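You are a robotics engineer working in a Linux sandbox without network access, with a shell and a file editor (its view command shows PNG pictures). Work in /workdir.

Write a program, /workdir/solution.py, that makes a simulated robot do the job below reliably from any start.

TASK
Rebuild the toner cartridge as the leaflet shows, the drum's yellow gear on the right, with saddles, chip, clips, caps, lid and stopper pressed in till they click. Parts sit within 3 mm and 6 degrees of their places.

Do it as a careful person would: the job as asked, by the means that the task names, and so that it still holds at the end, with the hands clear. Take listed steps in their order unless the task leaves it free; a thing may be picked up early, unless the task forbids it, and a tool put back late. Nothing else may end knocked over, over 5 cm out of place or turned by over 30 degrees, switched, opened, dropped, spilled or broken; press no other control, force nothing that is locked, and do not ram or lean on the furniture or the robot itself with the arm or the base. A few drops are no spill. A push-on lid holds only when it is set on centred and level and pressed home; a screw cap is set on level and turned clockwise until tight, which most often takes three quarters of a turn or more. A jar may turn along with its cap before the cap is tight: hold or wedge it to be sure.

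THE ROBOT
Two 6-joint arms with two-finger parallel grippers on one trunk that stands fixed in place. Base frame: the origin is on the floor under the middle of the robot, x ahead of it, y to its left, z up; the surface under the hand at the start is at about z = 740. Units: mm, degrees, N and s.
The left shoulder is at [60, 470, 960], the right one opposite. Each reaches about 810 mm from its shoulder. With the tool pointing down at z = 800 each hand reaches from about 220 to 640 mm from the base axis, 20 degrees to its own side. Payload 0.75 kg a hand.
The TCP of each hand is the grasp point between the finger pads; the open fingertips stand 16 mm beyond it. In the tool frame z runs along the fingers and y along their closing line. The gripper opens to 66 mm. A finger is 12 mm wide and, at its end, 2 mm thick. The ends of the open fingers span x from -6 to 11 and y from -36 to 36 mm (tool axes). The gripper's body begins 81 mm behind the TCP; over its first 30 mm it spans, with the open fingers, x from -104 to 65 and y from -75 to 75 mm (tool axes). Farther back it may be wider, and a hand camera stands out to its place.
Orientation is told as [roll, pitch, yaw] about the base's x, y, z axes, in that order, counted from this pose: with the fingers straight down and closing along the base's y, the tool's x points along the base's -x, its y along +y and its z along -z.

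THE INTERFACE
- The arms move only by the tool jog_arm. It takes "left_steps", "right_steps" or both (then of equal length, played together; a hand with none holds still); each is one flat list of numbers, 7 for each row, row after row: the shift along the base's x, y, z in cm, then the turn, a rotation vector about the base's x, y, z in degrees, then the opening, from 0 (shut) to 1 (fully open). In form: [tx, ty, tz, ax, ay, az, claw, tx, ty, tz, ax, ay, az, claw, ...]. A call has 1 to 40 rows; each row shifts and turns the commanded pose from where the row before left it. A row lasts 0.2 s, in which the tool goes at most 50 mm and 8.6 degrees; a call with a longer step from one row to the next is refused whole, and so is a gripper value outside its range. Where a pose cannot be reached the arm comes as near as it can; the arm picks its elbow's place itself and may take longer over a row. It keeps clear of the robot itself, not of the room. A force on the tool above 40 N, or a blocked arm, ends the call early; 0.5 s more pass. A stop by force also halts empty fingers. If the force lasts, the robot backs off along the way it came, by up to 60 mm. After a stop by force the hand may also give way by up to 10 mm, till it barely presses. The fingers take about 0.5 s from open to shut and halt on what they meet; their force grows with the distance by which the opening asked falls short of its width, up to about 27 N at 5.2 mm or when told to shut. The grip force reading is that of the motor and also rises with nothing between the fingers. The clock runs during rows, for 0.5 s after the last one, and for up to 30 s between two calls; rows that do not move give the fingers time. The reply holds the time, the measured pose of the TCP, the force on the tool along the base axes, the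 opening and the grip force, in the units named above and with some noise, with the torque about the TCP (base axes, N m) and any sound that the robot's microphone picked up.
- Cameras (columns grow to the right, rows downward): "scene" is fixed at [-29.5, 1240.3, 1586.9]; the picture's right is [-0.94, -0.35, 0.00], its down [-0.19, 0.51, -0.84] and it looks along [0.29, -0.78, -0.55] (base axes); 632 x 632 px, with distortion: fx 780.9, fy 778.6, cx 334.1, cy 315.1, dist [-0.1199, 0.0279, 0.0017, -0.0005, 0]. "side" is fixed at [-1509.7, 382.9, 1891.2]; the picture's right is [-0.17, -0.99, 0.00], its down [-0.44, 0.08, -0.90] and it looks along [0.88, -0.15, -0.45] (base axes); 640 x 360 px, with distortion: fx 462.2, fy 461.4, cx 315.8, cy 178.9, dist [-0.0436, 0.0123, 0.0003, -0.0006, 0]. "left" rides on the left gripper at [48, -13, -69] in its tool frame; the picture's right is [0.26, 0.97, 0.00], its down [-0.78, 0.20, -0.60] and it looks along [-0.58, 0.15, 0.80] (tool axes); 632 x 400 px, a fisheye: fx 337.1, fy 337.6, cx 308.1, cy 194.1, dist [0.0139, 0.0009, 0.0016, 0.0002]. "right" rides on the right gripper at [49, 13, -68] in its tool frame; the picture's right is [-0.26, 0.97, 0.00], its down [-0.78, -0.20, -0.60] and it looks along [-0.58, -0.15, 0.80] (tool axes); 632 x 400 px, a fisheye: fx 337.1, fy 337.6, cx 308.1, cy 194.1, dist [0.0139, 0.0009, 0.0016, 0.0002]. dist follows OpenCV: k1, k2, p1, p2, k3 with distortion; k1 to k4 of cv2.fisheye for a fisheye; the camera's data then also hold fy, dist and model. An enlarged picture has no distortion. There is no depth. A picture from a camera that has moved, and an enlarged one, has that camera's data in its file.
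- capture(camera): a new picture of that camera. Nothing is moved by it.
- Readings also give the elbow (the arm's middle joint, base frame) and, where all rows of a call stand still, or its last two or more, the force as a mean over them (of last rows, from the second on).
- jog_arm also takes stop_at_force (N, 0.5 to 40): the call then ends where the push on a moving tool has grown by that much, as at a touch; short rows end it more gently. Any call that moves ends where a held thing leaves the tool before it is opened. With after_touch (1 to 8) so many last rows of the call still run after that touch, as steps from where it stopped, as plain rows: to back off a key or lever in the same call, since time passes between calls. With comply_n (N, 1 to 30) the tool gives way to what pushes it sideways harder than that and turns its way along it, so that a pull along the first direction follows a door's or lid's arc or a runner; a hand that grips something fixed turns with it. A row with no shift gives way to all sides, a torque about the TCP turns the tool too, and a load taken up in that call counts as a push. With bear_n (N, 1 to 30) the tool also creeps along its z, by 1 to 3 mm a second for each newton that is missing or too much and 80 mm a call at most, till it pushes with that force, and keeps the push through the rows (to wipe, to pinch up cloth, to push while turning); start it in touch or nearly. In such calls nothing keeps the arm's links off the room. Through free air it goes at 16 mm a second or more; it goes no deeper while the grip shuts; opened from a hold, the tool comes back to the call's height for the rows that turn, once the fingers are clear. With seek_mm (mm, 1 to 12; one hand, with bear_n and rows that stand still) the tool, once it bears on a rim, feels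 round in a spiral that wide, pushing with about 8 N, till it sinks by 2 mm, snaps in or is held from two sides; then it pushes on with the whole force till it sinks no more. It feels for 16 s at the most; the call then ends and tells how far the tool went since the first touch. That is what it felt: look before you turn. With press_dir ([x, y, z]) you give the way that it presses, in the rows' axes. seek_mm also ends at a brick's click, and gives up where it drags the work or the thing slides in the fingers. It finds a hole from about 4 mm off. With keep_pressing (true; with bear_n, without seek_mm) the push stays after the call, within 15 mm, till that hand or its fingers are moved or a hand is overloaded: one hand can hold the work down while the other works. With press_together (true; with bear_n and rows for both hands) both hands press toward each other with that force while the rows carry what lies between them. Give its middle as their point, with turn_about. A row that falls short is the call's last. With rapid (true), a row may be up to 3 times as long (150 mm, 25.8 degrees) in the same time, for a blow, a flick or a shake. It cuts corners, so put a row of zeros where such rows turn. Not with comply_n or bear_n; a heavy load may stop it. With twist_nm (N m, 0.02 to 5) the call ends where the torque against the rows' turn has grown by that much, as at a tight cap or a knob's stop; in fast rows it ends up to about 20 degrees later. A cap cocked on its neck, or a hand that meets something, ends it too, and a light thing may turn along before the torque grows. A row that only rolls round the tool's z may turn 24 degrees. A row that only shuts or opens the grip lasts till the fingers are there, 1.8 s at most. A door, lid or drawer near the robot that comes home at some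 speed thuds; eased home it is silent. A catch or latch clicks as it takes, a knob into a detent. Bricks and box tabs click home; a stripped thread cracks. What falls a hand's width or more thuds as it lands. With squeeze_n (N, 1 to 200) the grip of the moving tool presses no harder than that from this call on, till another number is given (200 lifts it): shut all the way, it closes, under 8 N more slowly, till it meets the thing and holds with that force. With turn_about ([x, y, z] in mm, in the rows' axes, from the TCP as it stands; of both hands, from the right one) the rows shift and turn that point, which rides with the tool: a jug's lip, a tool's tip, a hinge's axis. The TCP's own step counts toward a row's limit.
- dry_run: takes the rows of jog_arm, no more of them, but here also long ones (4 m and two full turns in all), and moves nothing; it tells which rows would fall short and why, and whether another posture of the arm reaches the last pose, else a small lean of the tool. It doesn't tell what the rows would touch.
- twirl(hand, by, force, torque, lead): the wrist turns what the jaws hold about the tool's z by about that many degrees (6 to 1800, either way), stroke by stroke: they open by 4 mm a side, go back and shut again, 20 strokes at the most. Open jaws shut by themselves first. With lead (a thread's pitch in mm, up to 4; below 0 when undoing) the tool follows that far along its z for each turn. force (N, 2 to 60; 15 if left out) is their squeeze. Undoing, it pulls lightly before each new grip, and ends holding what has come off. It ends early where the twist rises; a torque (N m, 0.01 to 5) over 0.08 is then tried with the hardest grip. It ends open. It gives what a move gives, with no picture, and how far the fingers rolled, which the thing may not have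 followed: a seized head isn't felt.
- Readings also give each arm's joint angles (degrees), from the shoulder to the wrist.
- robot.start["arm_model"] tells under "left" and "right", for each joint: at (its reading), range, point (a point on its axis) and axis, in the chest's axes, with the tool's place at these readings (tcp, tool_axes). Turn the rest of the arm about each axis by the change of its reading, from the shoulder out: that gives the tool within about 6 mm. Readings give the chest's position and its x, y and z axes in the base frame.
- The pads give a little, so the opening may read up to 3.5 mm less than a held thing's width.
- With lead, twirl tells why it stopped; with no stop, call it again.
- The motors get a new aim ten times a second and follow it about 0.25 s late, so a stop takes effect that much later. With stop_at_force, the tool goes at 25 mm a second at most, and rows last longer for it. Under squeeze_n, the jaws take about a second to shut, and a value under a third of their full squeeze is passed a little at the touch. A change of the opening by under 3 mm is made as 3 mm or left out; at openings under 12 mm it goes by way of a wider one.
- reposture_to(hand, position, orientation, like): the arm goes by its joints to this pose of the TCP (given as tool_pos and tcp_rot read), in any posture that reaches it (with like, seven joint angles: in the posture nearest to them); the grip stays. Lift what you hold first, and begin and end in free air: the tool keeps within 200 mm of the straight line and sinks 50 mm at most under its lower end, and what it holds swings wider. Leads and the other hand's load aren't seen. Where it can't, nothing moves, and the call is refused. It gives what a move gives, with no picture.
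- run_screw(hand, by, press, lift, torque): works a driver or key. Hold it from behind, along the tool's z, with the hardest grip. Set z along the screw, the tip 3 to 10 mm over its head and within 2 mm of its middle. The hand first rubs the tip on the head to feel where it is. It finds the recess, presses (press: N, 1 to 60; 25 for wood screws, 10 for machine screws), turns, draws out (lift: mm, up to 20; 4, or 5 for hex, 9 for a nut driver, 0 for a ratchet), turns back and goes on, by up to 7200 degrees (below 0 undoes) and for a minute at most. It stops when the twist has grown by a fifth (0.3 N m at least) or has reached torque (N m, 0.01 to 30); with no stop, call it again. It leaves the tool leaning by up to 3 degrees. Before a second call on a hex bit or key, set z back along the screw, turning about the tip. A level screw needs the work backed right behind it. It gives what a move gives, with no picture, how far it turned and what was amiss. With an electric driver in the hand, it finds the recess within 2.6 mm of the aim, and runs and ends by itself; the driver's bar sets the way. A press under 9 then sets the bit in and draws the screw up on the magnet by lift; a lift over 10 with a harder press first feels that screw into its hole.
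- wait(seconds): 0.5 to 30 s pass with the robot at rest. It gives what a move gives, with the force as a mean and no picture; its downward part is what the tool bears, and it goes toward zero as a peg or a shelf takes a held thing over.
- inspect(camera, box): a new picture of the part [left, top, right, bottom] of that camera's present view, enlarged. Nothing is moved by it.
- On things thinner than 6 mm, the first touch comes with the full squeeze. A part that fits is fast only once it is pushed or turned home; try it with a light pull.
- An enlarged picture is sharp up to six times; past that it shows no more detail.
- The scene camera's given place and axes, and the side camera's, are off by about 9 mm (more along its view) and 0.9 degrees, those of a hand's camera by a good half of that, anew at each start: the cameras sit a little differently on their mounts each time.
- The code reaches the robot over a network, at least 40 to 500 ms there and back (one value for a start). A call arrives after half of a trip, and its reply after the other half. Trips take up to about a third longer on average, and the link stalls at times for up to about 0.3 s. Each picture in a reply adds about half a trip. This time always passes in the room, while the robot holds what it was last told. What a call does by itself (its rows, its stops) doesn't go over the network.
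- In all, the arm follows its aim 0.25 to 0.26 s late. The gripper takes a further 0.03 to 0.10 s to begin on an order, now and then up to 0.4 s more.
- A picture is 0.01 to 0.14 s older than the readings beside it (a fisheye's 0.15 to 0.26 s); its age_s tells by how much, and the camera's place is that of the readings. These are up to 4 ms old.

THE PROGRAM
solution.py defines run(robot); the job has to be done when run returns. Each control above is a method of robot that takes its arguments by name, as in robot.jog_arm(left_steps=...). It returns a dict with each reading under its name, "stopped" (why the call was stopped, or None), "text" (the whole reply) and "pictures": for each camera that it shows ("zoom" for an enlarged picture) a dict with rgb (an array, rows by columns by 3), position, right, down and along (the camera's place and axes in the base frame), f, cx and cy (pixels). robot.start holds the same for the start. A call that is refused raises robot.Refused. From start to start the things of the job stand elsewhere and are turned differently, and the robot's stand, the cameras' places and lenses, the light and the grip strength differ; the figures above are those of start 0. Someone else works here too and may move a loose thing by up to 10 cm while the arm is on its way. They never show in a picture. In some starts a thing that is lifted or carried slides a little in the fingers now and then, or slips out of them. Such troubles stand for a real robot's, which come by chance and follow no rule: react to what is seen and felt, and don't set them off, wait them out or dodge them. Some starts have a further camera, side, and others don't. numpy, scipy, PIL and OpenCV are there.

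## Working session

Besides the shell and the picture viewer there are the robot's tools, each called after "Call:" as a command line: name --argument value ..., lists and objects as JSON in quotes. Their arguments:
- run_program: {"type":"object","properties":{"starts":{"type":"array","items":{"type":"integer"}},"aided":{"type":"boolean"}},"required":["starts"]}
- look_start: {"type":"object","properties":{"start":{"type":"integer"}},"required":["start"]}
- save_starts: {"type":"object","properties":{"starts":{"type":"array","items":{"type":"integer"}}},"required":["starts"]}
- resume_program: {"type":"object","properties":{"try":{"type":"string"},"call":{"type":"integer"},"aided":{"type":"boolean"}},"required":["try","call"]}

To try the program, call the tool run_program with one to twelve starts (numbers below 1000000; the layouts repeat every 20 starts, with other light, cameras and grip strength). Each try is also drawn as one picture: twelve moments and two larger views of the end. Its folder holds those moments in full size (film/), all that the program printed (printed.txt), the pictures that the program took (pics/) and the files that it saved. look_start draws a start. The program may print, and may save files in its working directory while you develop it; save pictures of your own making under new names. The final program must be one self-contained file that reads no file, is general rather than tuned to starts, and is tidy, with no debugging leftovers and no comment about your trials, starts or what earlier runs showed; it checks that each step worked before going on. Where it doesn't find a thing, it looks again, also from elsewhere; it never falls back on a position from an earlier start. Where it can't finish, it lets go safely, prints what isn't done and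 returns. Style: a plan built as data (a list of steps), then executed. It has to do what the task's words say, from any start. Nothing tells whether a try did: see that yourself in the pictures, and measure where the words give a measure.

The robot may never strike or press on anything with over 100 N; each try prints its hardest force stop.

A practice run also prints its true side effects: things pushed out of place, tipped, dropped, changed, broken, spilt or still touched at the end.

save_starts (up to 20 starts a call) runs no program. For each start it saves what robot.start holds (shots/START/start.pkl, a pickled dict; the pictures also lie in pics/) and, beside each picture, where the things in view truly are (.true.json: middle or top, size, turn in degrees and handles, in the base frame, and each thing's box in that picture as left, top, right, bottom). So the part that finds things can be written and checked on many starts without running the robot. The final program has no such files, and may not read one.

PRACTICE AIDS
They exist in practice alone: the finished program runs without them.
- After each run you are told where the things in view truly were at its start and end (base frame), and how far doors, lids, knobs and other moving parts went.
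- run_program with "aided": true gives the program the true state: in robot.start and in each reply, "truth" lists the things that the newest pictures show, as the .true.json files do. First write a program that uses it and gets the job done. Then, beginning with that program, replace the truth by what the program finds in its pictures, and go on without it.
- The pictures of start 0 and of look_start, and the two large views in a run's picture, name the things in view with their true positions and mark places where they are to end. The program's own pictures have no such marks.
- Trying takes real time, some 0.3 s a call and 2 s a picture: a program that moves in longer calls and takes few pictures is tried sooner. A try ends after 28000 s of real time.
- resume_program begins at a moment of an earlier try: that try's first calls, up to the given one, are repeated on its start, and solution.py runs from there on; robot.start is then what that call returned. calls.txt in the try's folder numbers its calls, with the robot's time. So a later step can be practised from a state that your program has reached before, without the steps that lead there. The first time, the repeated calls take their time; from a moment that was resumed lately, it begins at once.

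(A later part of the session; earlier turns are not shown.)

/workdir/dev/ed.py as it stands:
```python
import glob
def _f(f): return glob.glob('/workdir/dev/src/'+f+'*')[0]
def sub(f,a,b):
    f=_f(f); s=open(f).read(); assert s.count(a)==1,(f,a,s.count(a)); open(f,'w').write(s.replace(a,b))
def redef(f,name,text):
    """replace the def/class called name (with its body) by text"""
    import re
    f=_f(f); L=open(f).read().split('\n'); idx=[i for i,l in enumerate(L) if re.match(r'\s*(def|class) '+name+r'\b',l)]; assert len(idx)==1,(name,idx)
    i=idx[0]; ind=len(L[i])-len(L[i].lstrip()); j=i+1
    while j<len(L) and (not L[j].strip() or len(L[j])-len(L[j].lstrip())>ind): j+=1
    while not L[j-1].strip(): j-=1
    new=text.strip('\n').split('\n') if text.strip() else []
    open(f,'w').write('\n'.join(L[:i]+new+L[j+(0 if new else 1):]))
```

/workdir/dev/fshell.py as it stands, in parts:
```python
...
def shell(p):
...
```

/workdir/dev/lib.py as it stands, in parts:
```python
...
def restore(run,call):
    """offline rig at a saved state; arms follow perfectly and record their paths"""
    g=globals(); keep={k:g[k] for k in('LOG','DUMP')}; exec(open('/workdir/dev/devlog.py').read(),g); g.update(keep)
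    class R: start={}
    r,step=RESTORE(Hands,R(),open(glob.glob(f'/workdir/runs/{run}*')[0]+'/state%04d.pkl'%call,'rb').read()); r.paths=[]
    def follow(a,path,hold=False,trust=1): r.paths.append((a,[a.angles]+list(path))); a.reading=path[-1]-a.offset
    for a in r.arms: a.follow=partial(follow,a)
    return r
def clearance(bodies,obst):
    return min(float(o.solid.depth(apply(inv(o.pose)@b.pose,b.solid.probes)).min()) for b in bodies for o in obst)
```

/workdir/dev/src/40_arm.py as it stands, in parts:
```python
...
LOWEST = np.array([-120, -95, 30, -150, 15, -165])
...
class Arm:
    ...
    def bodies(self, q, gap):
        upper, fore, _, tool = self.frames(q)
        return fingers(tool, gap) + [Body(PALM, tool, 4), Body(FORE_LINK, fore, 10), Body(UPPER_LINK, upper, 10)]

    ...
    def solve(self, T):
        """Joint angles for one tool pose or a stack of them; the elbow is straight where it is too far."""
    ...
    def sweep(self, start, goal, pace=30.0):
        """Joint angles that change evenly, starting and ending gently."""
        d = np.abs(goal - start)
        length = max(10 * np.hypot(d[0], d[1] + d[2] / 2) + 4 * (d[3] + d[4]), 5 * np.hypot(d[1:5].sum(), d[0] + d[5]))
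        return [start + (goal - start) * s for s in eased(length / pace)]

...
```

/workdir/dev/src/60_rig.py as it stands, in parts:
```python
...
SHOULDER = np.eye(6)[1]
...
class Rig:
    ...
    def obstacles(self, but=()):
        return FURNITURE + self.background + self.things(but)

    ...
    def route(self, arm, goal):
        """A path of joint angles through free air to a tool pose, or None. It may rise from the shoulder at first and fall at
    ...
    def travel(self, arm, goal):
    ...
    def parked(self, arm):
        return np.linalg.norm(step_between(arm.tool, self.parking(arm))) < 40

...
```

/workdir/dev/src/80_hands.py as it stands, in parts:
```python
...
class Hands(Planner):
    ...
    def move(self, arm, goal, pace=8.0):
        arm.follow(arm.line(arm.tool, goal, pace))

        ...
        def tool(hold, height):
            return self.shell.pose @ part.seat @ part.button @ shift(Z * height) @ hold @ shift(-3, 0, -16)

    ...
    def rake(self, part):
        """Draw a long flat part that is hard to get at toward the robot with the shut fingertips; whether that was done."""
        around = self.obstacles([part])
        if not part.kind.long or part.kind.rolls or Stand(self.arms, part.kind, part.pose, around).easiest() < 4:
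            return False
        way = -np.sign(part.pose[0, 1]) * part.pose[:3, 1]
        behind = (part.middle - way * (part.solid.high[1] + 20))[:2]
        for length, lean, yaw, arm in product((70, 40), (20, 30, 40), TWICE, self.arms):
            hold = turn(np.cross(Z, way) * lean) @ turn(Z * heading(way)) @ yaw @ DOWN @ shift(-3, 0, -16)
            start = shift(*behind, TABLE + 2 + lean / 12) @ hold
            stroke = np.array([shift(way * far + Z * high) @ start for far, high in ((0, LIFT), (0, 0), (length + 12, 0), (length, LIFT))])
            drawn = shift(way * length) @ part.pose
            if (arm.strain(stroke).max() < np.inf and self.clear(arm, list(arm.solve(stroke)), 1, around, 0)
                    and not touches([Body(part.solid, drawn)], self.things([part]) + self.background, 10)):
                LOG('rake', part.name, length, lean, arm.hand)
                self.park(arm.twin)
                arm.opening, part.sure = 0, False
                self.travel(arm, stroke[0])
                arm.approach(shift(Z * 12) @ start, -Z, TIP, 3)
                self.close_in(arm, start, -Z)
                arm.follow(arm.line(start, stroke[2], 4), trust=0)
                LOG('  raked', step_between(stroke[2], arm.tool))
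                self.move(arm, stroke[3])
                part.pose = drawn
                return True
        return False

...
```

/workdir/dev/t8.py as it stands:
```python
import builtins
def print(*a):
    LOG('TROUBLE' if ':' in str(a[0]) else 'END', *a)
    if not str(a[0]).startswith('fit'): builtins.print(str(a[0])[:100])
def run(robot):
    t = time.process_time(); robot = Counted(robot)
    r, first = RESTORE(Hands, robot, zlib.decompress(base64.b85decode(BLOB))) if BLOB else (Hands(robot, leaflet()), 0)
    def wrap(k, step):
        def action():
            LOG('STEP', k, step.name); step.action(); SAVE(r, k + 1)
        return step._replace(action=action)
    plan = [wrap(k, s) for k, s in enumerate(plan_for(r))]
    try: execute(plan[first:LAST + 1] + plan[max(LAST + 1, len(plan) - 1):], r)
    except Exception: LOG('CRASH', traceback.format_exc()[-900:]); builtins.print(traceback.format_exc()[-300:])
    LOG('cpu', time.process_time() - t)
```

```bash
cd /workdir; cat dev/src/70_senses.py
```

```text
# ---------------------------------------------------------------- calibrating and finding

# The shell's pose in the frame of an arm's camera, at these joint readings.
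Sight = namedtuple('Sight', 'arm reading local')
WORKTOP = np.array([(180, -580), (740, 580)])


def flat(pose):
    """The pose set level on the table."""
    return shift(*pose[:2, 3], TABLE) @ turn(Z * heading(pose[:, 0]))


def spun(pose, pivot, angle):
    return moved_about(pose, pivot, np.r_[0, 0, 0, 0, 0, angle])


def matches(kind, guesses, shot, reach, most, *known):
    """Fits of a thing that lies on something, from the best guesses and any known poses, scored by edges and colours."""
    slack = (5, 5, 1.5, 0.3, 0.3, 3 if kind.long else 8)
    fits = [fit(kind.solid, pose, [shot], slack, 4 if kind.long else 2)
            for pose in [*known, *slide(kind.solid, guesses, shot, reach)[:most]]]
    LOG('      matches', np.array([(found, shot.colour_match(kind.solid, pose)) for pose, found in fits]).ravel())
    return [(found + 0.4 * shot.colour_match(kind.solid, pose), pose) for pose, found in fits]


class Senses(Rig):
    """The rig, able to learn its own errors and to find the things."""

    def measure_mount(self, arm):
        """Find where the camera truly sits on the hand, from the look of the fingers."""
        edges = FingerEdges(arm.gap)
        for attempt in range(4):
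            tool = arm.tool
            shot = self.shoot(arm, apply(tool, edges.rows[::8, :3]))
            shot.screens = []
            ray = unit(apply(tool, edges.middle) - shot.eye)
            guesses = slide(edges, [shift(ray * d) @ tool for d in range(-15, 16, 3)], shot, 16, ray)
            seen, found = max((fit(edges, pose, [shot], (9, 9, 9, 0.4, 0.4, 0.4), 2.5) for pose in guesses[:3]),
                              key=lambda result: result[1])
            LOG('mount', arm.hand, found, (inv(seen) @ shot.camera)[:3, 3] - arm.mount[:3, 3])
            if found > 0.75:
                arm.mount = arm.seen_mount = inv(seen) @ shot.camera
                return
            self.travel(arm, shift(60, 70 * arm.side, 0) @ tool)
        raise Trouble('the %s camera does not show the fingers' % arm.hand)

    def scan(self, low, high, times):
        """Wide pictures that show each spot of this stretch of the table so many times, as far as they can."""
        def spots(pitch):
            return np.array([(low[0] + (high[0] - low[0]) * u, low[1] + (high[1] - low[1]) * v, TABLE)
                             for u in spaced(high[0] - low[0], pitch) for v in spaced(high[1] - low[1], pitch)])

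        cells, options, shots = spots(30), [], []
        for arm, spot in product(self.arms, spots(130)):
            poses, strain = self.viewpoints(arm, spot, (330,), (0, 20))
            for pose in self.random.permutation(poses[strain < 1])[:14]:
                view = View(arm.lens, pose @ arm.mount, fingers(pose, FULL_GAP, 4))
                options.append((arm, pose, view.sees(cells) & (unit(view.eye - cells)[:, 2] > 0.68)))
        wanted, chosen = np.full(len(cells), times), []
        while options and len(chosen) < 14:
            arm, pose, seen = options.pop(np.argmax([(wanted[seen] ** 2).sum() for _, _, seen in options]))
            if (wanted[seen] ** 2).sum() < max(2, len(cells) / 60):
                break
            if not touches(arm.bodies(arm.solve(pose), FULL_GAP), self.obstacles(), 20):
                wanted = np.maximum(wanted - seen, 0)
                chosen.append((arm, pose))
        for arm in self.arms:
            for pose in sorted((pose for a, pose in chosen if a is arm), key=lambda pose: arm.solve(pose)[5]):
                self.look_from(arm, pose)
                shots.append(self.shoot(arm, but=[self.shell, self.rack, *self.parts]))
            self.park(arm)
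        return shots

    def shell_in(self, shot, guesses, doubt):
        """The shell's pose as one shot has it when the camera's own is doubt mm off, and how well it fits."""
        solid = self.shell.solid
        ray = unit(apply(guesses[0], solid.middle) - shot.eye)
        spread = (-1, -0.5, 0, 0.5, 1) if doubt > 6 else (0,)
        guesses = [shift(ray * far * doubt / 2) @ moved_about(pose, apply(pose, solid.middle), np.r_[0, 0, 0, ray * roll * doubt / 7])
                   for pose in guesses for far in spread for roll in spread]
        fits = [fit(solid, pose, [shot], (20, 20, 20, 5, 5, 5), 5) for pose in slide(solid, guesses, shot, doubt + 5, ray)[:4]]
        pose, _ = max(fits, key=lambda result: result[1], default=(guesses[0], 0))
        return fit(solid, pose, [shot], (20, 20, 20, 5, 5, 5), 2.5)

    def shell_anywhere(self, arm):
        """Find the shell wherever it stands in the view of an arm's camera."""
        shell = self.shell
        _, pose = sightings(shell.solid, shell.kind.rests[0], [self.shoot(arm, but=[shell])], 1)[0]
        shot = self.shoot(arm, bounds(shell.solid, pose, 25))
        flipped = spun(pose, apply(pose, shell.solid.middle), 180)
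        return max((self.shell_in(shot, [guess], 35) for guess in (pose, flipped)), key=lambda result: result[1])

    def calibrate(self):
        """Find the joints' offsets and the shell, from pictures of the shell in many postures."""
        shell, (left, right), sights = self.shell, self.arms, []
        for arm in self.arms:
            self.park(arm)
        for arm in self.arms:
            self.measure_mount(arm)
        shell.pose = None
        shell.pose = sightings(shell.solid, shell.kind.rests[0], self.scan((330, -300), (680, 300), 1), 1)[0][1]
        for arm, wanted in ((left, 7), (right, 7), (left, 8)):
            failed = []
            while (good := sum(sight.arm is arm for sight in sights)) < wanted:
                def sameness(arm, poses):
                    postures = failed + [sight.reading for sight in sights if sight.arm is arm]
                    gaps = [np.linalg.norm((arm.solve(poses) - q) / (25, 30, 40, 45, 40, 90), axis=1) for q in postures]
                    return sum(4 * np.exp(-gap ** 2 / 3) for gap in gaps)

                self.face([arm], apply(shell.pose, grid_over(Z * 25, 110, 45)), (240, 300), (0, 20, 35, 48) if good else (0, 20, 30),
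                          [shell], sameness, 0.75)
                shot = self.shoot(arm, bounds(shell.solid, shell.pose, 10 if good > 2 else 30))
                pose, found = self.shell_in(shot, [shell.pose], (45, 30, 20, 10)[min(good, 3)]) if sights else (None, 0)
                if found < 0.5:
                    pose, found = self.shell_anywhere(arm)
                LOG('calib', arm.hand, found, arm.angles, step_between(shell.pose, pose))
                if found < 0.5:
                    failed.append(arm.reading)
                    if len(failed) > 4:
                        raise Trouble('the %s camera cannot make out the shell' % arm.hand)
                    continue
                sights.append(Sight(arm, arm.reading, inv(shot.camera) @ pose))
                if self.solve_offsets(sights, pose) > 6:
                    raise Trouble('the shell has been moved')
            self.park(arm)

    def solve_offsets(self, sights, latest):
        """Set the joint offsets, the cameras' slight turns and the shell's pose that explain the sights best.
        Returns the worst misfit in mm."""
        def unpack(x):
            errors = {arm: (e[:6], moved_about(arm.seen_mount, FingerEdges.middle, np.r_[0, 0, 0, e[6:]]))
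                      for arm, e in zip(self.arms, x[3:].reshape(2, 9))}
            return shift(x[0], x[1], TABLE) @ turn(Z * x[2]), errors

        def misfits(pose, errors):
            return np.array([step_between(pose, arm.forward(reading + errors[arm][0]) @ errors[arm][1] @ local)
                             for arm, reading, local in sights])

        def residuals(x):
            seen = misfits(*unpack(x)) / (0.7, 0.7, 0.7, 0.25, 0.25, 0.2)
            soften = (1 + (seen ** 2).sum(1, keepdims=True) / 12) ** -0.35
            return np.r_[(seen * soften).ravel(), x[3:] / np.tile((0.6, 0.8, 0.8, 2, 2, 3, 0.2, 0.2, 0.2), 2)]

        start = np.r_[latest[:2, 3], heading(latest[:, 0]), np.ravel([np.r_[arm.offset, 0, 0, 0] for arm in self.arms])]
        self.shell.pose, errors = unpack(least_squares(residuals, start).x)
        for arm in self.arms:
            arm.aim = arm.aim + errors[arm][0] - arm.offset
            arm.offset, arm.mount = errors[arm]
        LOG('  solved', [a.offset for a in self.arms], np.linalg.norm(misfits(self.shell.pose, errors)[:, :3], axis=1).max(), np.sqrt((misfits(self.shell.pose, errors) ** 2).mean(0)))
        return np.linalg.norm(misfits(self.shell.pose, errors)[:, :3], axis=1).max()

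    def survey(self):
        """Find the table's edge, the rack, the parts, and whatever else stands at the back."""
        shots = self.scan(*WORKTOP, 2)
        DUMP('survey', shots)
        self.edge = table_edge(shots) + 6
        self.background = [UNKNOWN._replace(pose=shift(self.shell.middle[0] - 480, 0, 0))]
        _, self.rack.pose = sightings(self.rack.solid, self.rack.kind.rests[0], shots, 1)[0]
        self.rack.pose, found = fit(self.rack.solid, self.rack.pose, shots, (8, 8, 0.1, 0.05, 0.05, 4), 10)
        LOG('edge', self.edge, 'rack', self.rack.middle, found)
        for part in self.parts[::-1]:
            if part.kind.long:
                self.search(part, shots)
        self.outline_background(sum(chart(shots, TABLE, ['table', 'shade']).values()) < 0.4)
        for part in self.parts:
            if not part.kind.long:
                self.search(part, shots)

    def outline_background(self, covered):
        """What covers the back of the table and is no thing of the job is kept clear of, as a wall."""
        cells = table_cells(TABLE + 2)
        for solid, pose, _ in self.things():
            local = apply(inv(pose), cells)
            covered &= ((local < solid.low - 28) | (local > solid.high + 28)).any(1).reshape(CELLS)
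        crowded = covered.reshape(CELLS[0] // 8, 8, -1, 4).mean((1, 3)) > 0.45
        corners = [(x, y) for x, y in CORNER + CELL * np.argwhere(crowded[:-1] & crowded[1:]) * (8, 4) if x > 520 and abs(y) < 480]
        fronts = {y: max(min(x for x, beside in corners if 0 <= k * (beside - y) < 65) for k in (-1, 1)) for _, y in corners}
        pieces = [prism(1, y - 3, y + 13, [(x - 14, TABLE), (900, TABLE), (900, 990), (x + 40, 990)]) for y, x in fronts.items()]
        self.background = [Body(Solid(pieces, 200), np.eye(4))] if pieces else []
        LOG('background', {int(y): int(x) for y, x in sorted(fronts.items())[::3]})

    def search(self, part, shots):
        """Look closely at the likeliest places in these shots till the part is found there."""
        kind, part.pose = part.kind, None
        cells = table_cells(TABLE + 2).reshape(*CELLS, 3)
        allowed = (cells[..., 0] > self.edge) & (cells[..., 0] < 760) & (np.abs(cells[..., 1]) < 580)
        for solid, pose, _ in [] if kind.long else self.background:
            allowed &= [solid.depth(apply(inv(pose), row)) > 20 for row in cells]
        known = self.things([self.rack])
        candidates = [s for rest in kind.rests[:2] for s in sightings(kind.solid, rest, shots, 4, known, allowed)]
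        tried = []
        for score, pose in sorted(candidates, key=lambda candidate: -candidate[0]):
            if kind.long:
                pose = self.laid(kind, pose, shots)
            middle = apply(pose, kind.solid.middle)
            if score > 0.08 and len(tried) < 6 and all(np.linalg.norm(middle - t) > 12 for t in tried):
                tried.append(middle)
                part.pose = pose
                LOG('candidate', kind.name, score, middle)
                if self.examine(part):
                    return True
                part.pose = None
        return False

    def examine(self, part):
        """Look closely at where the part should lie, and from other sides while it is in doubt how; whether it is there."""
        long, sides = part.kind.long, []

        def side(arm, poses):
            return unit((poses @ arm.mount)[..., :2, 3] - part.middle[:2])

        def sameness(arm, poses):
            return sum(3 * (side(arm, poses) @ other) ** 2 for other in sides)

        for _ in range(2):
            arm = self.face(self.arms, bounds(part.solid, part.pose, 2 if long else 12), (260, 320) if long else (170, 210),
                            (0, 15, 30) if long else (20, 32), [part], sameness, 0.85 if long else 0.99)
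            lead = arm and self.recognise(part, self.shoot(arm, bounds(part.solid, part.pose, 20), [part]))
            if lead is None:
                break
            sides.append(side(arm, arm.tool))
            if lead > 0.06:
                break
        part.sure = bool(sides)
        return part.sure

    def recognise(self, part, shot):
        """Fit the part to a shot in the way of lying that fits best. Returns its lead over any other, or None."""
        kind, solid = part.kind, part.solid
        if kind.long:
            ways = [(0, [spun(part.pose, part.middle, half + angle) for angle in (0, -3, 3)]) for half in (0, 180)]
        else:
            spot = shift(*part.middle[:2], apply(part.pose, solid.corners)[:, 2].min() - TABLE)
            ways = [(0.1 * (k < 2), spot @ kind.turnings(rest, 140 / solid.radius)) for k, rest in enumerate(kind.rests)]
        results = [(score + likely, score, shift(Z * apply(guesses[0] - pose, solid.middle)[2]) @ pose)
                   for likely, guesses in ways for score, pose in matches(kind, guesses, shot, 14, 1 if kind.long else 4)]
        rank, score, pose = max(results, key=lambda result: result[0], default=(0, 0, part.pose))
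        lead = rank - max((other for other, _, rival in results if not kind.alike(pose, rival)), default=0)
        LOG('  recognise', kind.name, score, lead, apply(pose, solid.middle), pose[2, :3], round(heading(pose[:, 0])))
        DUMP('recognise', (kind.name, shot, part.pose, pose))
        if score > (0.62 if kind.long else 0.72):
            part.pose = pose
            return lead

    def last_look(self, part, arm):
        """Fit the part, lying as it did, to a shot from the hand that is about to take it."""
        shot = self.shoot(arm, bounds(part.solid, part.pose, 14))
        step = 2 if part.kind.long else 7
        guesses = [spun(part.pose, part.middle, angle) for angle in (0, -step, step)]
        score, pose = max(matches(part.kind, guesses, shot, 9, 3, part.pose),
                          key=lambda result: result[0] - 0.015 * distance(part.solid, result[1], part.pose))
        LOG('  last look', part.name, score, step_between(part.pose, pose))
        DUMP('recognise', (part.name, shot, part.pose, pose))
        if score < 0.6:
            raise Trouble('the %s is not where it was' % part.name)
        part.pose = pose

    def laid(self, kind, pose, shots):
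        """Fit a long part to wide shots. A roller lies on the rack or on the table, or leans from one to the other."""
        if kind.rolls:
            pose, _ = fit(kind.solid, pose, shots, (8, 8, 6, 3, 3, 3), 8)
            over = (np.abs(apply(inv(self.rack.pose) @ pose, np.outer(np.linspace(-110, 110, 11), X))[:, :2]) < (87, 106)).all(1)
            if over.any() and over.sum() < 6:
                return pose
            pose = shift(*pose[:2, 3], 0) @ turn(Z * heading(pose[:, 0])) @ kind.rests[int(over.any())]
        return fit(kind.solid, pose, shots, (8, 8, 0.1, 0.05, 0.05, 3), 8)[0]

    def locate(self, part):
        """Find a part again: where it was, round about there, then all over the table."""
        near = [] if part.pose is None else [np.clip(part.middle[:2] + np.outer((-1, 1), np.full(2, 110 + part.solid.radius)), *WORKTOP)]
        if not (near and self.examine(part)) and not any(self.search(part, self.scan(*stretch, 2)) for stretch in [*near, WORKTOP]):
            raise Trouble('the %s is nowhere to be seen' % part.name)

    def find_shell(self):
        """Take a close look at the shell where it should stand or, failing that, where wide pictures suggest.
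        Returns the arm that looked."""
        shell = self.shell
        for attempt in range(3):
            if attempt:
                shell.pose = sightings(shell.solid, shell.kind.rests[0], self.scan((250, -330), (680, 330), 1), 1)[0][1]
            shell.pose = flat(shell.pose)
            arm = self.face(self.arms, apply(shell.pose, grid_over(Z * 25, 120, 55)), (260, 320), (0, 15, 30) if attempt else (0, 15), [shell])
            if arm:
                pose, found = (self.shell_anywhere(arm) if attempt else
                               self.shell_in(self.shoot(arm, bounds(shell.solid, shell.pose, 20)), [shell.pose], 10))
                LOG('find shell', found, step_between(shell.pose, pose))
                if found > 0.5:
                    shell.pose, shell.sure = flat(pose), True
                    return arm
        raise Trouble('the shell is nowhere to be seen')

    def catch_up(self):
        """Find whatever may not be where it was last seen."""
        if not self.shell.sure:
            self.find_shell()
        for part in self.parts:
            if not part.sure and not part.fitted:
                self.locate(part)
```

```bash
cd /workdir; cat dev/mk.sh dev/build.sh; cat dev/lib.py
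```

```text
#!/bin/bash
# mk.sh LAST [run step]: dev build that ends after step LAST, resumed from the state saved in that run before that step
cd /workdir; python3 - "$@" <<'PY'
import sys,glob,zlib,base64,re
a=sys.argv[1:]; blob=b''
if len(a)>1:
    d=glob.glob('runs/%s*'%a[1])[0]; c=int(re.search(r'\[(\d+)\] STATE %s\n'%a[2],open(d+'/log.txt').read()).group(1)); print('resume',d,'call',c)
    blob=base64.b85encode(zlib.compress(open(d+'/state%04d.pkl'%c,'rb').read()))
open('dev/blob.py','w').write('LAST = %s\nBLOB = %r\n'%(a[0],blob))
PY
dev/build.sh dev/devlog.py dev/blob.py ${MAIN:-dev/t8.py}
#!/bin/bash
# build.sh [extra files]: concatenates the sources into solution.py
cd /workdir; python3 - "$@" <<'PY'
import glob,sys
open('solution.py','w').write('\n\n\n'.join(open(f).read().strip('\n') for f in sorted(glob.glob('dev/src/*.py'))+sys.argv[1:])+'\n')
PY
python3 -m py_compile solution.py && wc -l solution.py; rm -rf __pycache__
import glob as _g, os as _o
for _f in sorted(_g.glob('/workdir/dev/src/*.py')): exec(compile(open(_f).read(),_f,'exec'))
import json,pickle,glob,time,sys
from PIL import Image, ImageDraw
np.set_printoptions(precision=2,suppress=True,linewidth=170)
def LOG(*a): print(*[round(float(x),2) if isinstance(x,(float,np.floating)) else x for x in a])
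def survey_shots(run): return [Shot(l,c,[Body(FINGER,p,m) for p,m in sc]) for l,c,sc in pickle.load(open(f'/workdir/runs/{run}/survey.pkl','rb'))]
def truth(start): return json.load(open(f'/workdir/shots/{start%20}/pics/000_scene.true.json'))['things']
def mosaic(shots,h=742,res=2.0):
    g=np.mgrid[850:150:-res,700:-700:-res]; P=np.c_[g.reshape(2,-1).T,np.full(g[0].size,h)]; acc=0;W=1e-9
    for s in shots:
        w=(s.sees(P)*(300/np.linalg.norm(P-s.eye,axis=1))**16).reshape(g[0].shape)[...,None]
        acc=acc+w*cv2.remap(s.lens['rgb'],s.project(P).reshape(*g[0].shape,2).astype('f4'),None,1); W=W+w
    return (acc/W).astype('u1')
def DUMP(*a): pass
@cache
def solid_named(n):
    if isinstance(n,str): return KINDS[n].solid if n in KINDS else globals()[n]
    P=KINDS['shell'].solid.pieces
    for p in leaflet():
        if len(P)<n: P=P+[q._replace(a=apply(p.seat,q.a),b=apply(p.seat,q.b)) for q in p.solid.pieces]
    return Solid(P,1.5)
def _rich(o):
    if isinstance(o,dict) and o.get('shot'):
        return Shot({k:(cv2.imdecode(v,1) if k=='rgb' else v) for k,v in o['lens'].items()},o['camera'],[Body(solid_named(n),p,m) for n,p,m in o['screens']])
    return [_rich(x) for x in o] if isinstance(o,list) else o
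def dumps(run,tag=None):
    with open(glob.glob(f'/workdir/runs/{run}*')[0]+'/dump.pkl','rb') as f:
        while True:
            try: t,c,o=pickle.load(f)
            except EOFError: return
            if tag is None or t in tag.split('|'): yield t,c,_rich(o)
def draw(shot,items,size=420,gamma=.7,text=''):
    a=((shot.lens['rgb']/255.)**gamma*255).astype('u1'); k=size/a.shape[1]; a=cv2.resize(a,None,fx=k,fy=k,interpolation=cv2.INTER_AREA)
    for n,(S,T) in enumerate(items):
        if T is None: continue
        p,_=shot.edges(S,T,1500)
        if len(p):
            for x,y in (shot.project(apply(T,p))+.5)*k-.5: cv2.circle(a,(int(x*16),int(y*16)),8,[(255,0,0),(0,255,255),(255,0,255)][n%3],-1,cv2.LINE_AA,4)
    cv2.putText(a,text,(3,14),0,.45,(255,0,255)); return np.pad(a,((0,size-a.shape[0]),(0,0),(0,0)))
def sheet(ims,cols=4):
    ims=list(ims)
    while len(ims)%cols: ims.append(ims[0]*0)
    Image.fromarray(np.concatenate([np.concatenate(ims[k:k+cols],1) for k in range(0,len(ims),cols)])).save('/workdir/dev/m.png')
NAME={'cartridge shell':'shell','toner auger':'auger','imaging drum':'drum','drum wiper':'wiper','drum cover':'cover','white roller saddle':'white saddle','blue roller saddle':'blue saddle','wiper clip':'clip','bearing cap':'cap','counter chip':'chip','hopper lid':'lid','hopper stopper':'stopper'}
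def sub(f,a,b):
    f=glob.glob('/workdir/dev/src/'+f+'*')[0]; s=open(f).read(); assert s.count(a)==1,(f,a,s.count(a)); open(f,'w').write(s.replace(a,b))
def surveys():
    for d in sorted(glob.glob('/workdir/runs/*')):
        run=d.split('/')[-1]; st=int(run.split('start')[1])
        if _o.path.exists(d+'/survey.pkl'): yield run,st,survey_shots(run)
        elif _o.path.exists(d+'/dump.pkl') and (run[:3] in('021','023') or run>'035'):
            x=next(dumps(run,'survey'),None)
            if x: yield run,st,x[2]
def true_rest(t):
    k=KINDS[NAME.get(t['name'],t['name'])]; c=t['centre']
    rest=k.rests[0] if k.long or t['tilt']==0 and k.name in('clip','stopper') or t['tilt']==90 else k.rests[1]
    return k,(shift(0,0,16)@rest if k.rolls and c[2]>760 else rest)
def restore(run,call):
    """offline rig at a saved state; arms follow perfectly and record their paths"""
    g=globals(); keep={k:g[k] for k in('LOG','DUMP')}; exec(open('/workdir/dev/devlog.py').read(),g); g.update(keep)
    class R: start={}
    r,step=RESTORE(Hands,R(),open(glob.glob(f'/workdir/runs/{run}*')[0]+'/state%04d.pkl'%call,'rb').read()); r.paths=[]
    def follow(a,path,hold=False,trust=1): r.paths.append((a,[a.angles]+list(path))); a.reading=path[-1]-a.offset
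    for a in r.arms: a.follow=partial(follow,a)
    return r
def clearance(bodies,obst):
    return min(float(o.solid.depth(apply(inv(o.pose)@b.pose,b.solid.probes)).min()) for b in bodies for o in obst)
```

```bash
cd /workdir; export OMP_NUM_THREADS=1 OPENBLAS_NUM_THREADS=1; cat runs/045_start83/calls.txt | sed -n 1,8p | cut -c1-200; cat > dev/t_q.py <<'E'
exec(open('/workdir/dev/lib.py').read())
r=restore('044_start83',944)
for a in r.arms: print(a.hand,a.tool[:3,3],a.angles,a.gap,a.opening,r.parked(a))
p=r.parts[-1]; print(p.middle,p.sure,r.shell.sure)
def trav(arm,goal):
    print('goal',goal[:3,3],arm.solve(goal),arm.angles, r.route(arm,goal) is not None)
    start,end=arm.angles,arm.solve(goal)
    around=r.obstacles([arm.held])
    for nm,q in (('start',start),('end',end)):
        print(nm,[ (round(clearance(arm.bodies(q,arm.gap),[o]),1)) for o in around])
    for rise,fall in ((0,0),(12,12),(22,22),(35,35)):
        up, over = start - SHOULDER * rise, end - SHOULDER * fall
        print(rise,fall,[ (round(min(clearance(arm.bodies(q,max(arm.gap,arm.opening)),around) for q in arm.sweep(a,b,18)),1) if (a!=b).any() else None) for a,b in ((start,up),(up,over),(over,end))], up[1],over[1],LOWEST[1])
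    raise SystemExit
r.travel=trav
r.rake(p)
E
python3 dev/t_q.py
```

```text
1 8.7 s jog_arm
2 12.1 s jog_arm
3 19.6 s jog_arm
4 19.7 s inspect
5 19.9 s inspect
6 28.9 s jog_arm
7 34.7 s jog_arm
8 34.9 s capture
left [298.46 448.56 964.96] [  5.24 -20.22 129.2   -0.13  70.12   5.37] 65.9 66.0 True
right [354.67 -13.6  995.59] [ 56.78  17.62  83.93   1.36  47.97 132.76] 65.7 66.0 False
[ 691.5  -423.82  744.8 ] True True
rake cover 70 30 right
goal [ 720.67 -407.55  806.86] [  1.38  58.2   48.71  18.41  47.53 142.81] [ 56.78  17.62  83.93   1.36  47.97 132.76] False
start [228.9, 145.1, 354.9, 290.9, 170.2, 209.0, 285.8]
end [52.1, 98.9, 13.6, 89.4, 220.0, 491.0, 42.6]
0 0 [None, -9.9, None] 17.620553359042944 58.19881852841786 -95
12 12 [146.0, -4.1, -4.1] 5.620553359042944 46.19881852841786 -95
22 22 [146.0, 48.4, -4.3] -4.379446640957056 36.19881852841786 -95
35 35 [145.8, 143.9, -4.3] -17.379446640957056 23.19881852841786 -95
```

```bash
cd /workdir; export OMP_NUM_THREADS=1 OPENBLAS_NUM_THREADS=1; python3 - <<'E'
exec(open('/workdir/dev/ed.py').read())
sub('80',"""                self.travel(arm, stroke[0])
""","""                self.travel(arm, stroke[3])
                self.move(arm, stroke[0])
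""")
E
python3 dev/t_q.py | head -8; rm -rf dev/src_v7; cp -r dev/src dev/src_v7; dev/mk.sh 17; cat dev/t8.py dev/devlog.py
```

```text
left [298.46 448.56 964.96] [  5.24 -20.22 129.2   -0.13  70.12   5.37] 65.9 66.0 True
right [354.67 -13.6  995.59] [ 56.78  17.62  83.93   1.36  47.97 132.76] 65.7 66.0 False
[ 691.5  -423.82  744.8 ] True True
rake cover 70 30 right
      fits route 787.15 0 0
goal [ 659.54 -441.65  806.91] [ -2.27  44.68  75.59  26.07  36.39 130.62] [ 56.78  17.62  83.93   1.36  47.97 132.76] True
start [228.9, 145.1, 354.9, 290.9, 170.2, 209.0, 285.8]
end [52.1, 116.3, 74.7, 123.5, 251.5, 495.9, 42.6]
2060 solution.py
import builtins
def print(*a):
    LOG('TROUBLE' if ':' in str(a[0]) else 'END', *a)
    if not str(a[0]).startswith('fit'): builtins.print(str(a[0])[:100])
def run(robot):
    t = time.process_time(); robot = Counted(robot)
    r, first = RESTORE(Hands, robot, zlib.decompress(base64.b85decode(BLOB))) if BLOB else (Hands(robot, leaflet()), 0)
    def wrap(k, step):
        def action():
            LOG('STEP', k, step.name); step.action(); SAVE(r, k + 1)
        return step._replace(action=action)
    plan = [wrap(k, s) for k, s in enumerate(plan_for(r))]
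    try: execute(plan[first:LAST + 1] + plan[max(LAST + 1, len(plan) - 1):], r)
    except Exception: LOG('CRASH', traceback.format_exc()[-900:]); builtins.print(traceback.format_exc()[-300:])
    LOG('cpu', time.process_time() - t)
import pickle, time, traceback, os, builtins
np.set_printoptions(precision=2, suppress=True, linewidth=220)
CALLS = [0]
def LOG(*a):
    with open('log.txt', 'a') as f: builtins.print('[%d]' % CALLS[0], *[round(float(x), 2) if isinstance(x, (float, np.floating)) else x for x in a], file=f)
def _plain(o):
    if isinstance(o, View):
        names = {id(k.solid): n for n, k in KINDS.items()}; names.update({id(globals()[n]): n for n in ('FINGER', 'PALM', 'UPPER_LINK', 'FORE_LINK')})
        return dict(shot=True, lens={k: (cv2.imencode('.png', v)[1] if k == 'rgb' else v) for k, v in o.lens.items()}, camera=o.camera, screens=[(names.get(id(b.solid)) or len(b.solid.pieces), b.pose, b.margin) for b in o.screens])
    return [_plain(x) for x in o] if isinstance(o, (list, tuple)) else o
def DUMP(tag, o):
    with open('dump.pkl', 'ab') as f: pickle.dump((tag, CALLS[0], _plain(o)), f)
class Counted:
    def __init__(s, robot): s.r = robot; s.start = robot.start; s.Refused = robot.Refused
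    def __getattr__(s, name):
        def call(**k):
            CALLS[0] += 1
            reply = getattr(s.r, name)(**k)
            said = SAID(reply) if name == 'jog_arm' else [l for l in reply['text'].split('\n') if 'heard' in l]
            if said: LOG('    SAID', said)
            return reply
        return call
def SAID(reply): return [l for l in reply['text'].split('\n') if not l.startswith(('left', 'right', 'time_s', 'chest', 'head', 'stops so far'))]
import io, zlib, base64
def _statics():
    d = {('kind', n): k for n, k in KINDS.items()}; d.update({('solid', n): k.solid for n, k in KINDS.items()}); d['unknown'] = UNKNOWN.solid
    return d
def SAVE(rig, step):
    ids = {id(v): k for k, v in _statics().items()}; ids[id(rig.robot)] = 'robot'
    class P(pickle.Pickler):
        def persistent_id(s, o):
            if id(o) in ids: return ids[id(o)]
            if isinstance(o, Solid): return ('pieces', [tuple(p) for p in o.pieces])
            if isinstance(o, np.ndarray) and o.ndim == 3 and o.dtype == 'u1': return ('zeros', o.shape)
    plain = dict(rig={k: v for k, v in vars(rig).items() if k not in ('arms', 'parts', 'shell', 'rack', 'background', 'under_way')}, background=[tuple(b) for b in rig.background],
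                 arms=[{k: v for k, v in vars(a).items() if k not in ('twin', 'held', 'reply')} for a in rig.arms], parts=[(p.pose, p.fitted, p.sure) for p in [rig.shell, rig.rack, *rig.parts]], step=step, calls=CALLS[0])
    b = io.BytesIO(); P(b).dump(plain); open('state%04d.pkl' % CALLS[0], 'wb').write(b.getvalue()); LOG('STATE', step)
def RESTORE(cls, robot, blob):
    class U(pickle.Unpickler):
        def persistent_load(s, k):
            if k == 'robot': return robot
            if k[0] == 'pieces': return Solid([Piece(*p) for p in k[1]], 200)
            if k[0] == 'zeros': return np.zeros(k[1], 'u1')
            return _statics()[k]
    s = U(io.BytesIO(blob)).load(); start = robot.start
    robot.start = dict(pictures=dict(left=None, right=None), **{h + k: v for h in ('left', 'right') for k, v in (('_tcp_rot', [0, 0, 0]), ('_tool_pos', [300, 0, 900]), ('_finger_gap', 66))})
    rig = cls(robot, leaflet()); vars(rig).update(s['rig']); rig.background = [Body(*b) for b in s['background']]
    for a, v in zip(rig.arms, s['arms']): vars(a).update(v); a.sounds = rig.sounds
    for p, v in zip([rig.shell, rig.rack, *rig.parts], s['parts']): p.pose, p.fitted, p.sure = v
    for p in rig.parts:
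        if p.fitted: rig.shell.solid = rig.shell.solid; PIECES = rig.shell.solid.pieces + [q._replace(a=apply(p.seat, q.a), b=apply(p.seat, q.b)) for q in p.solid.pieces]; rig.shell.solid = type('S', (), dict(pieces=PIECES))
    if any(p.fitted for p in rig.parts): rig.shell.solid = Solid(rig.shell.solid.pieces, 1.5)
    for a, v in zip(rig.arms, s['arms']):
        if v.get('aim') is None: a.aim = a.angles
    CALLS[0] = s['calls']; return rig, s['step']
```

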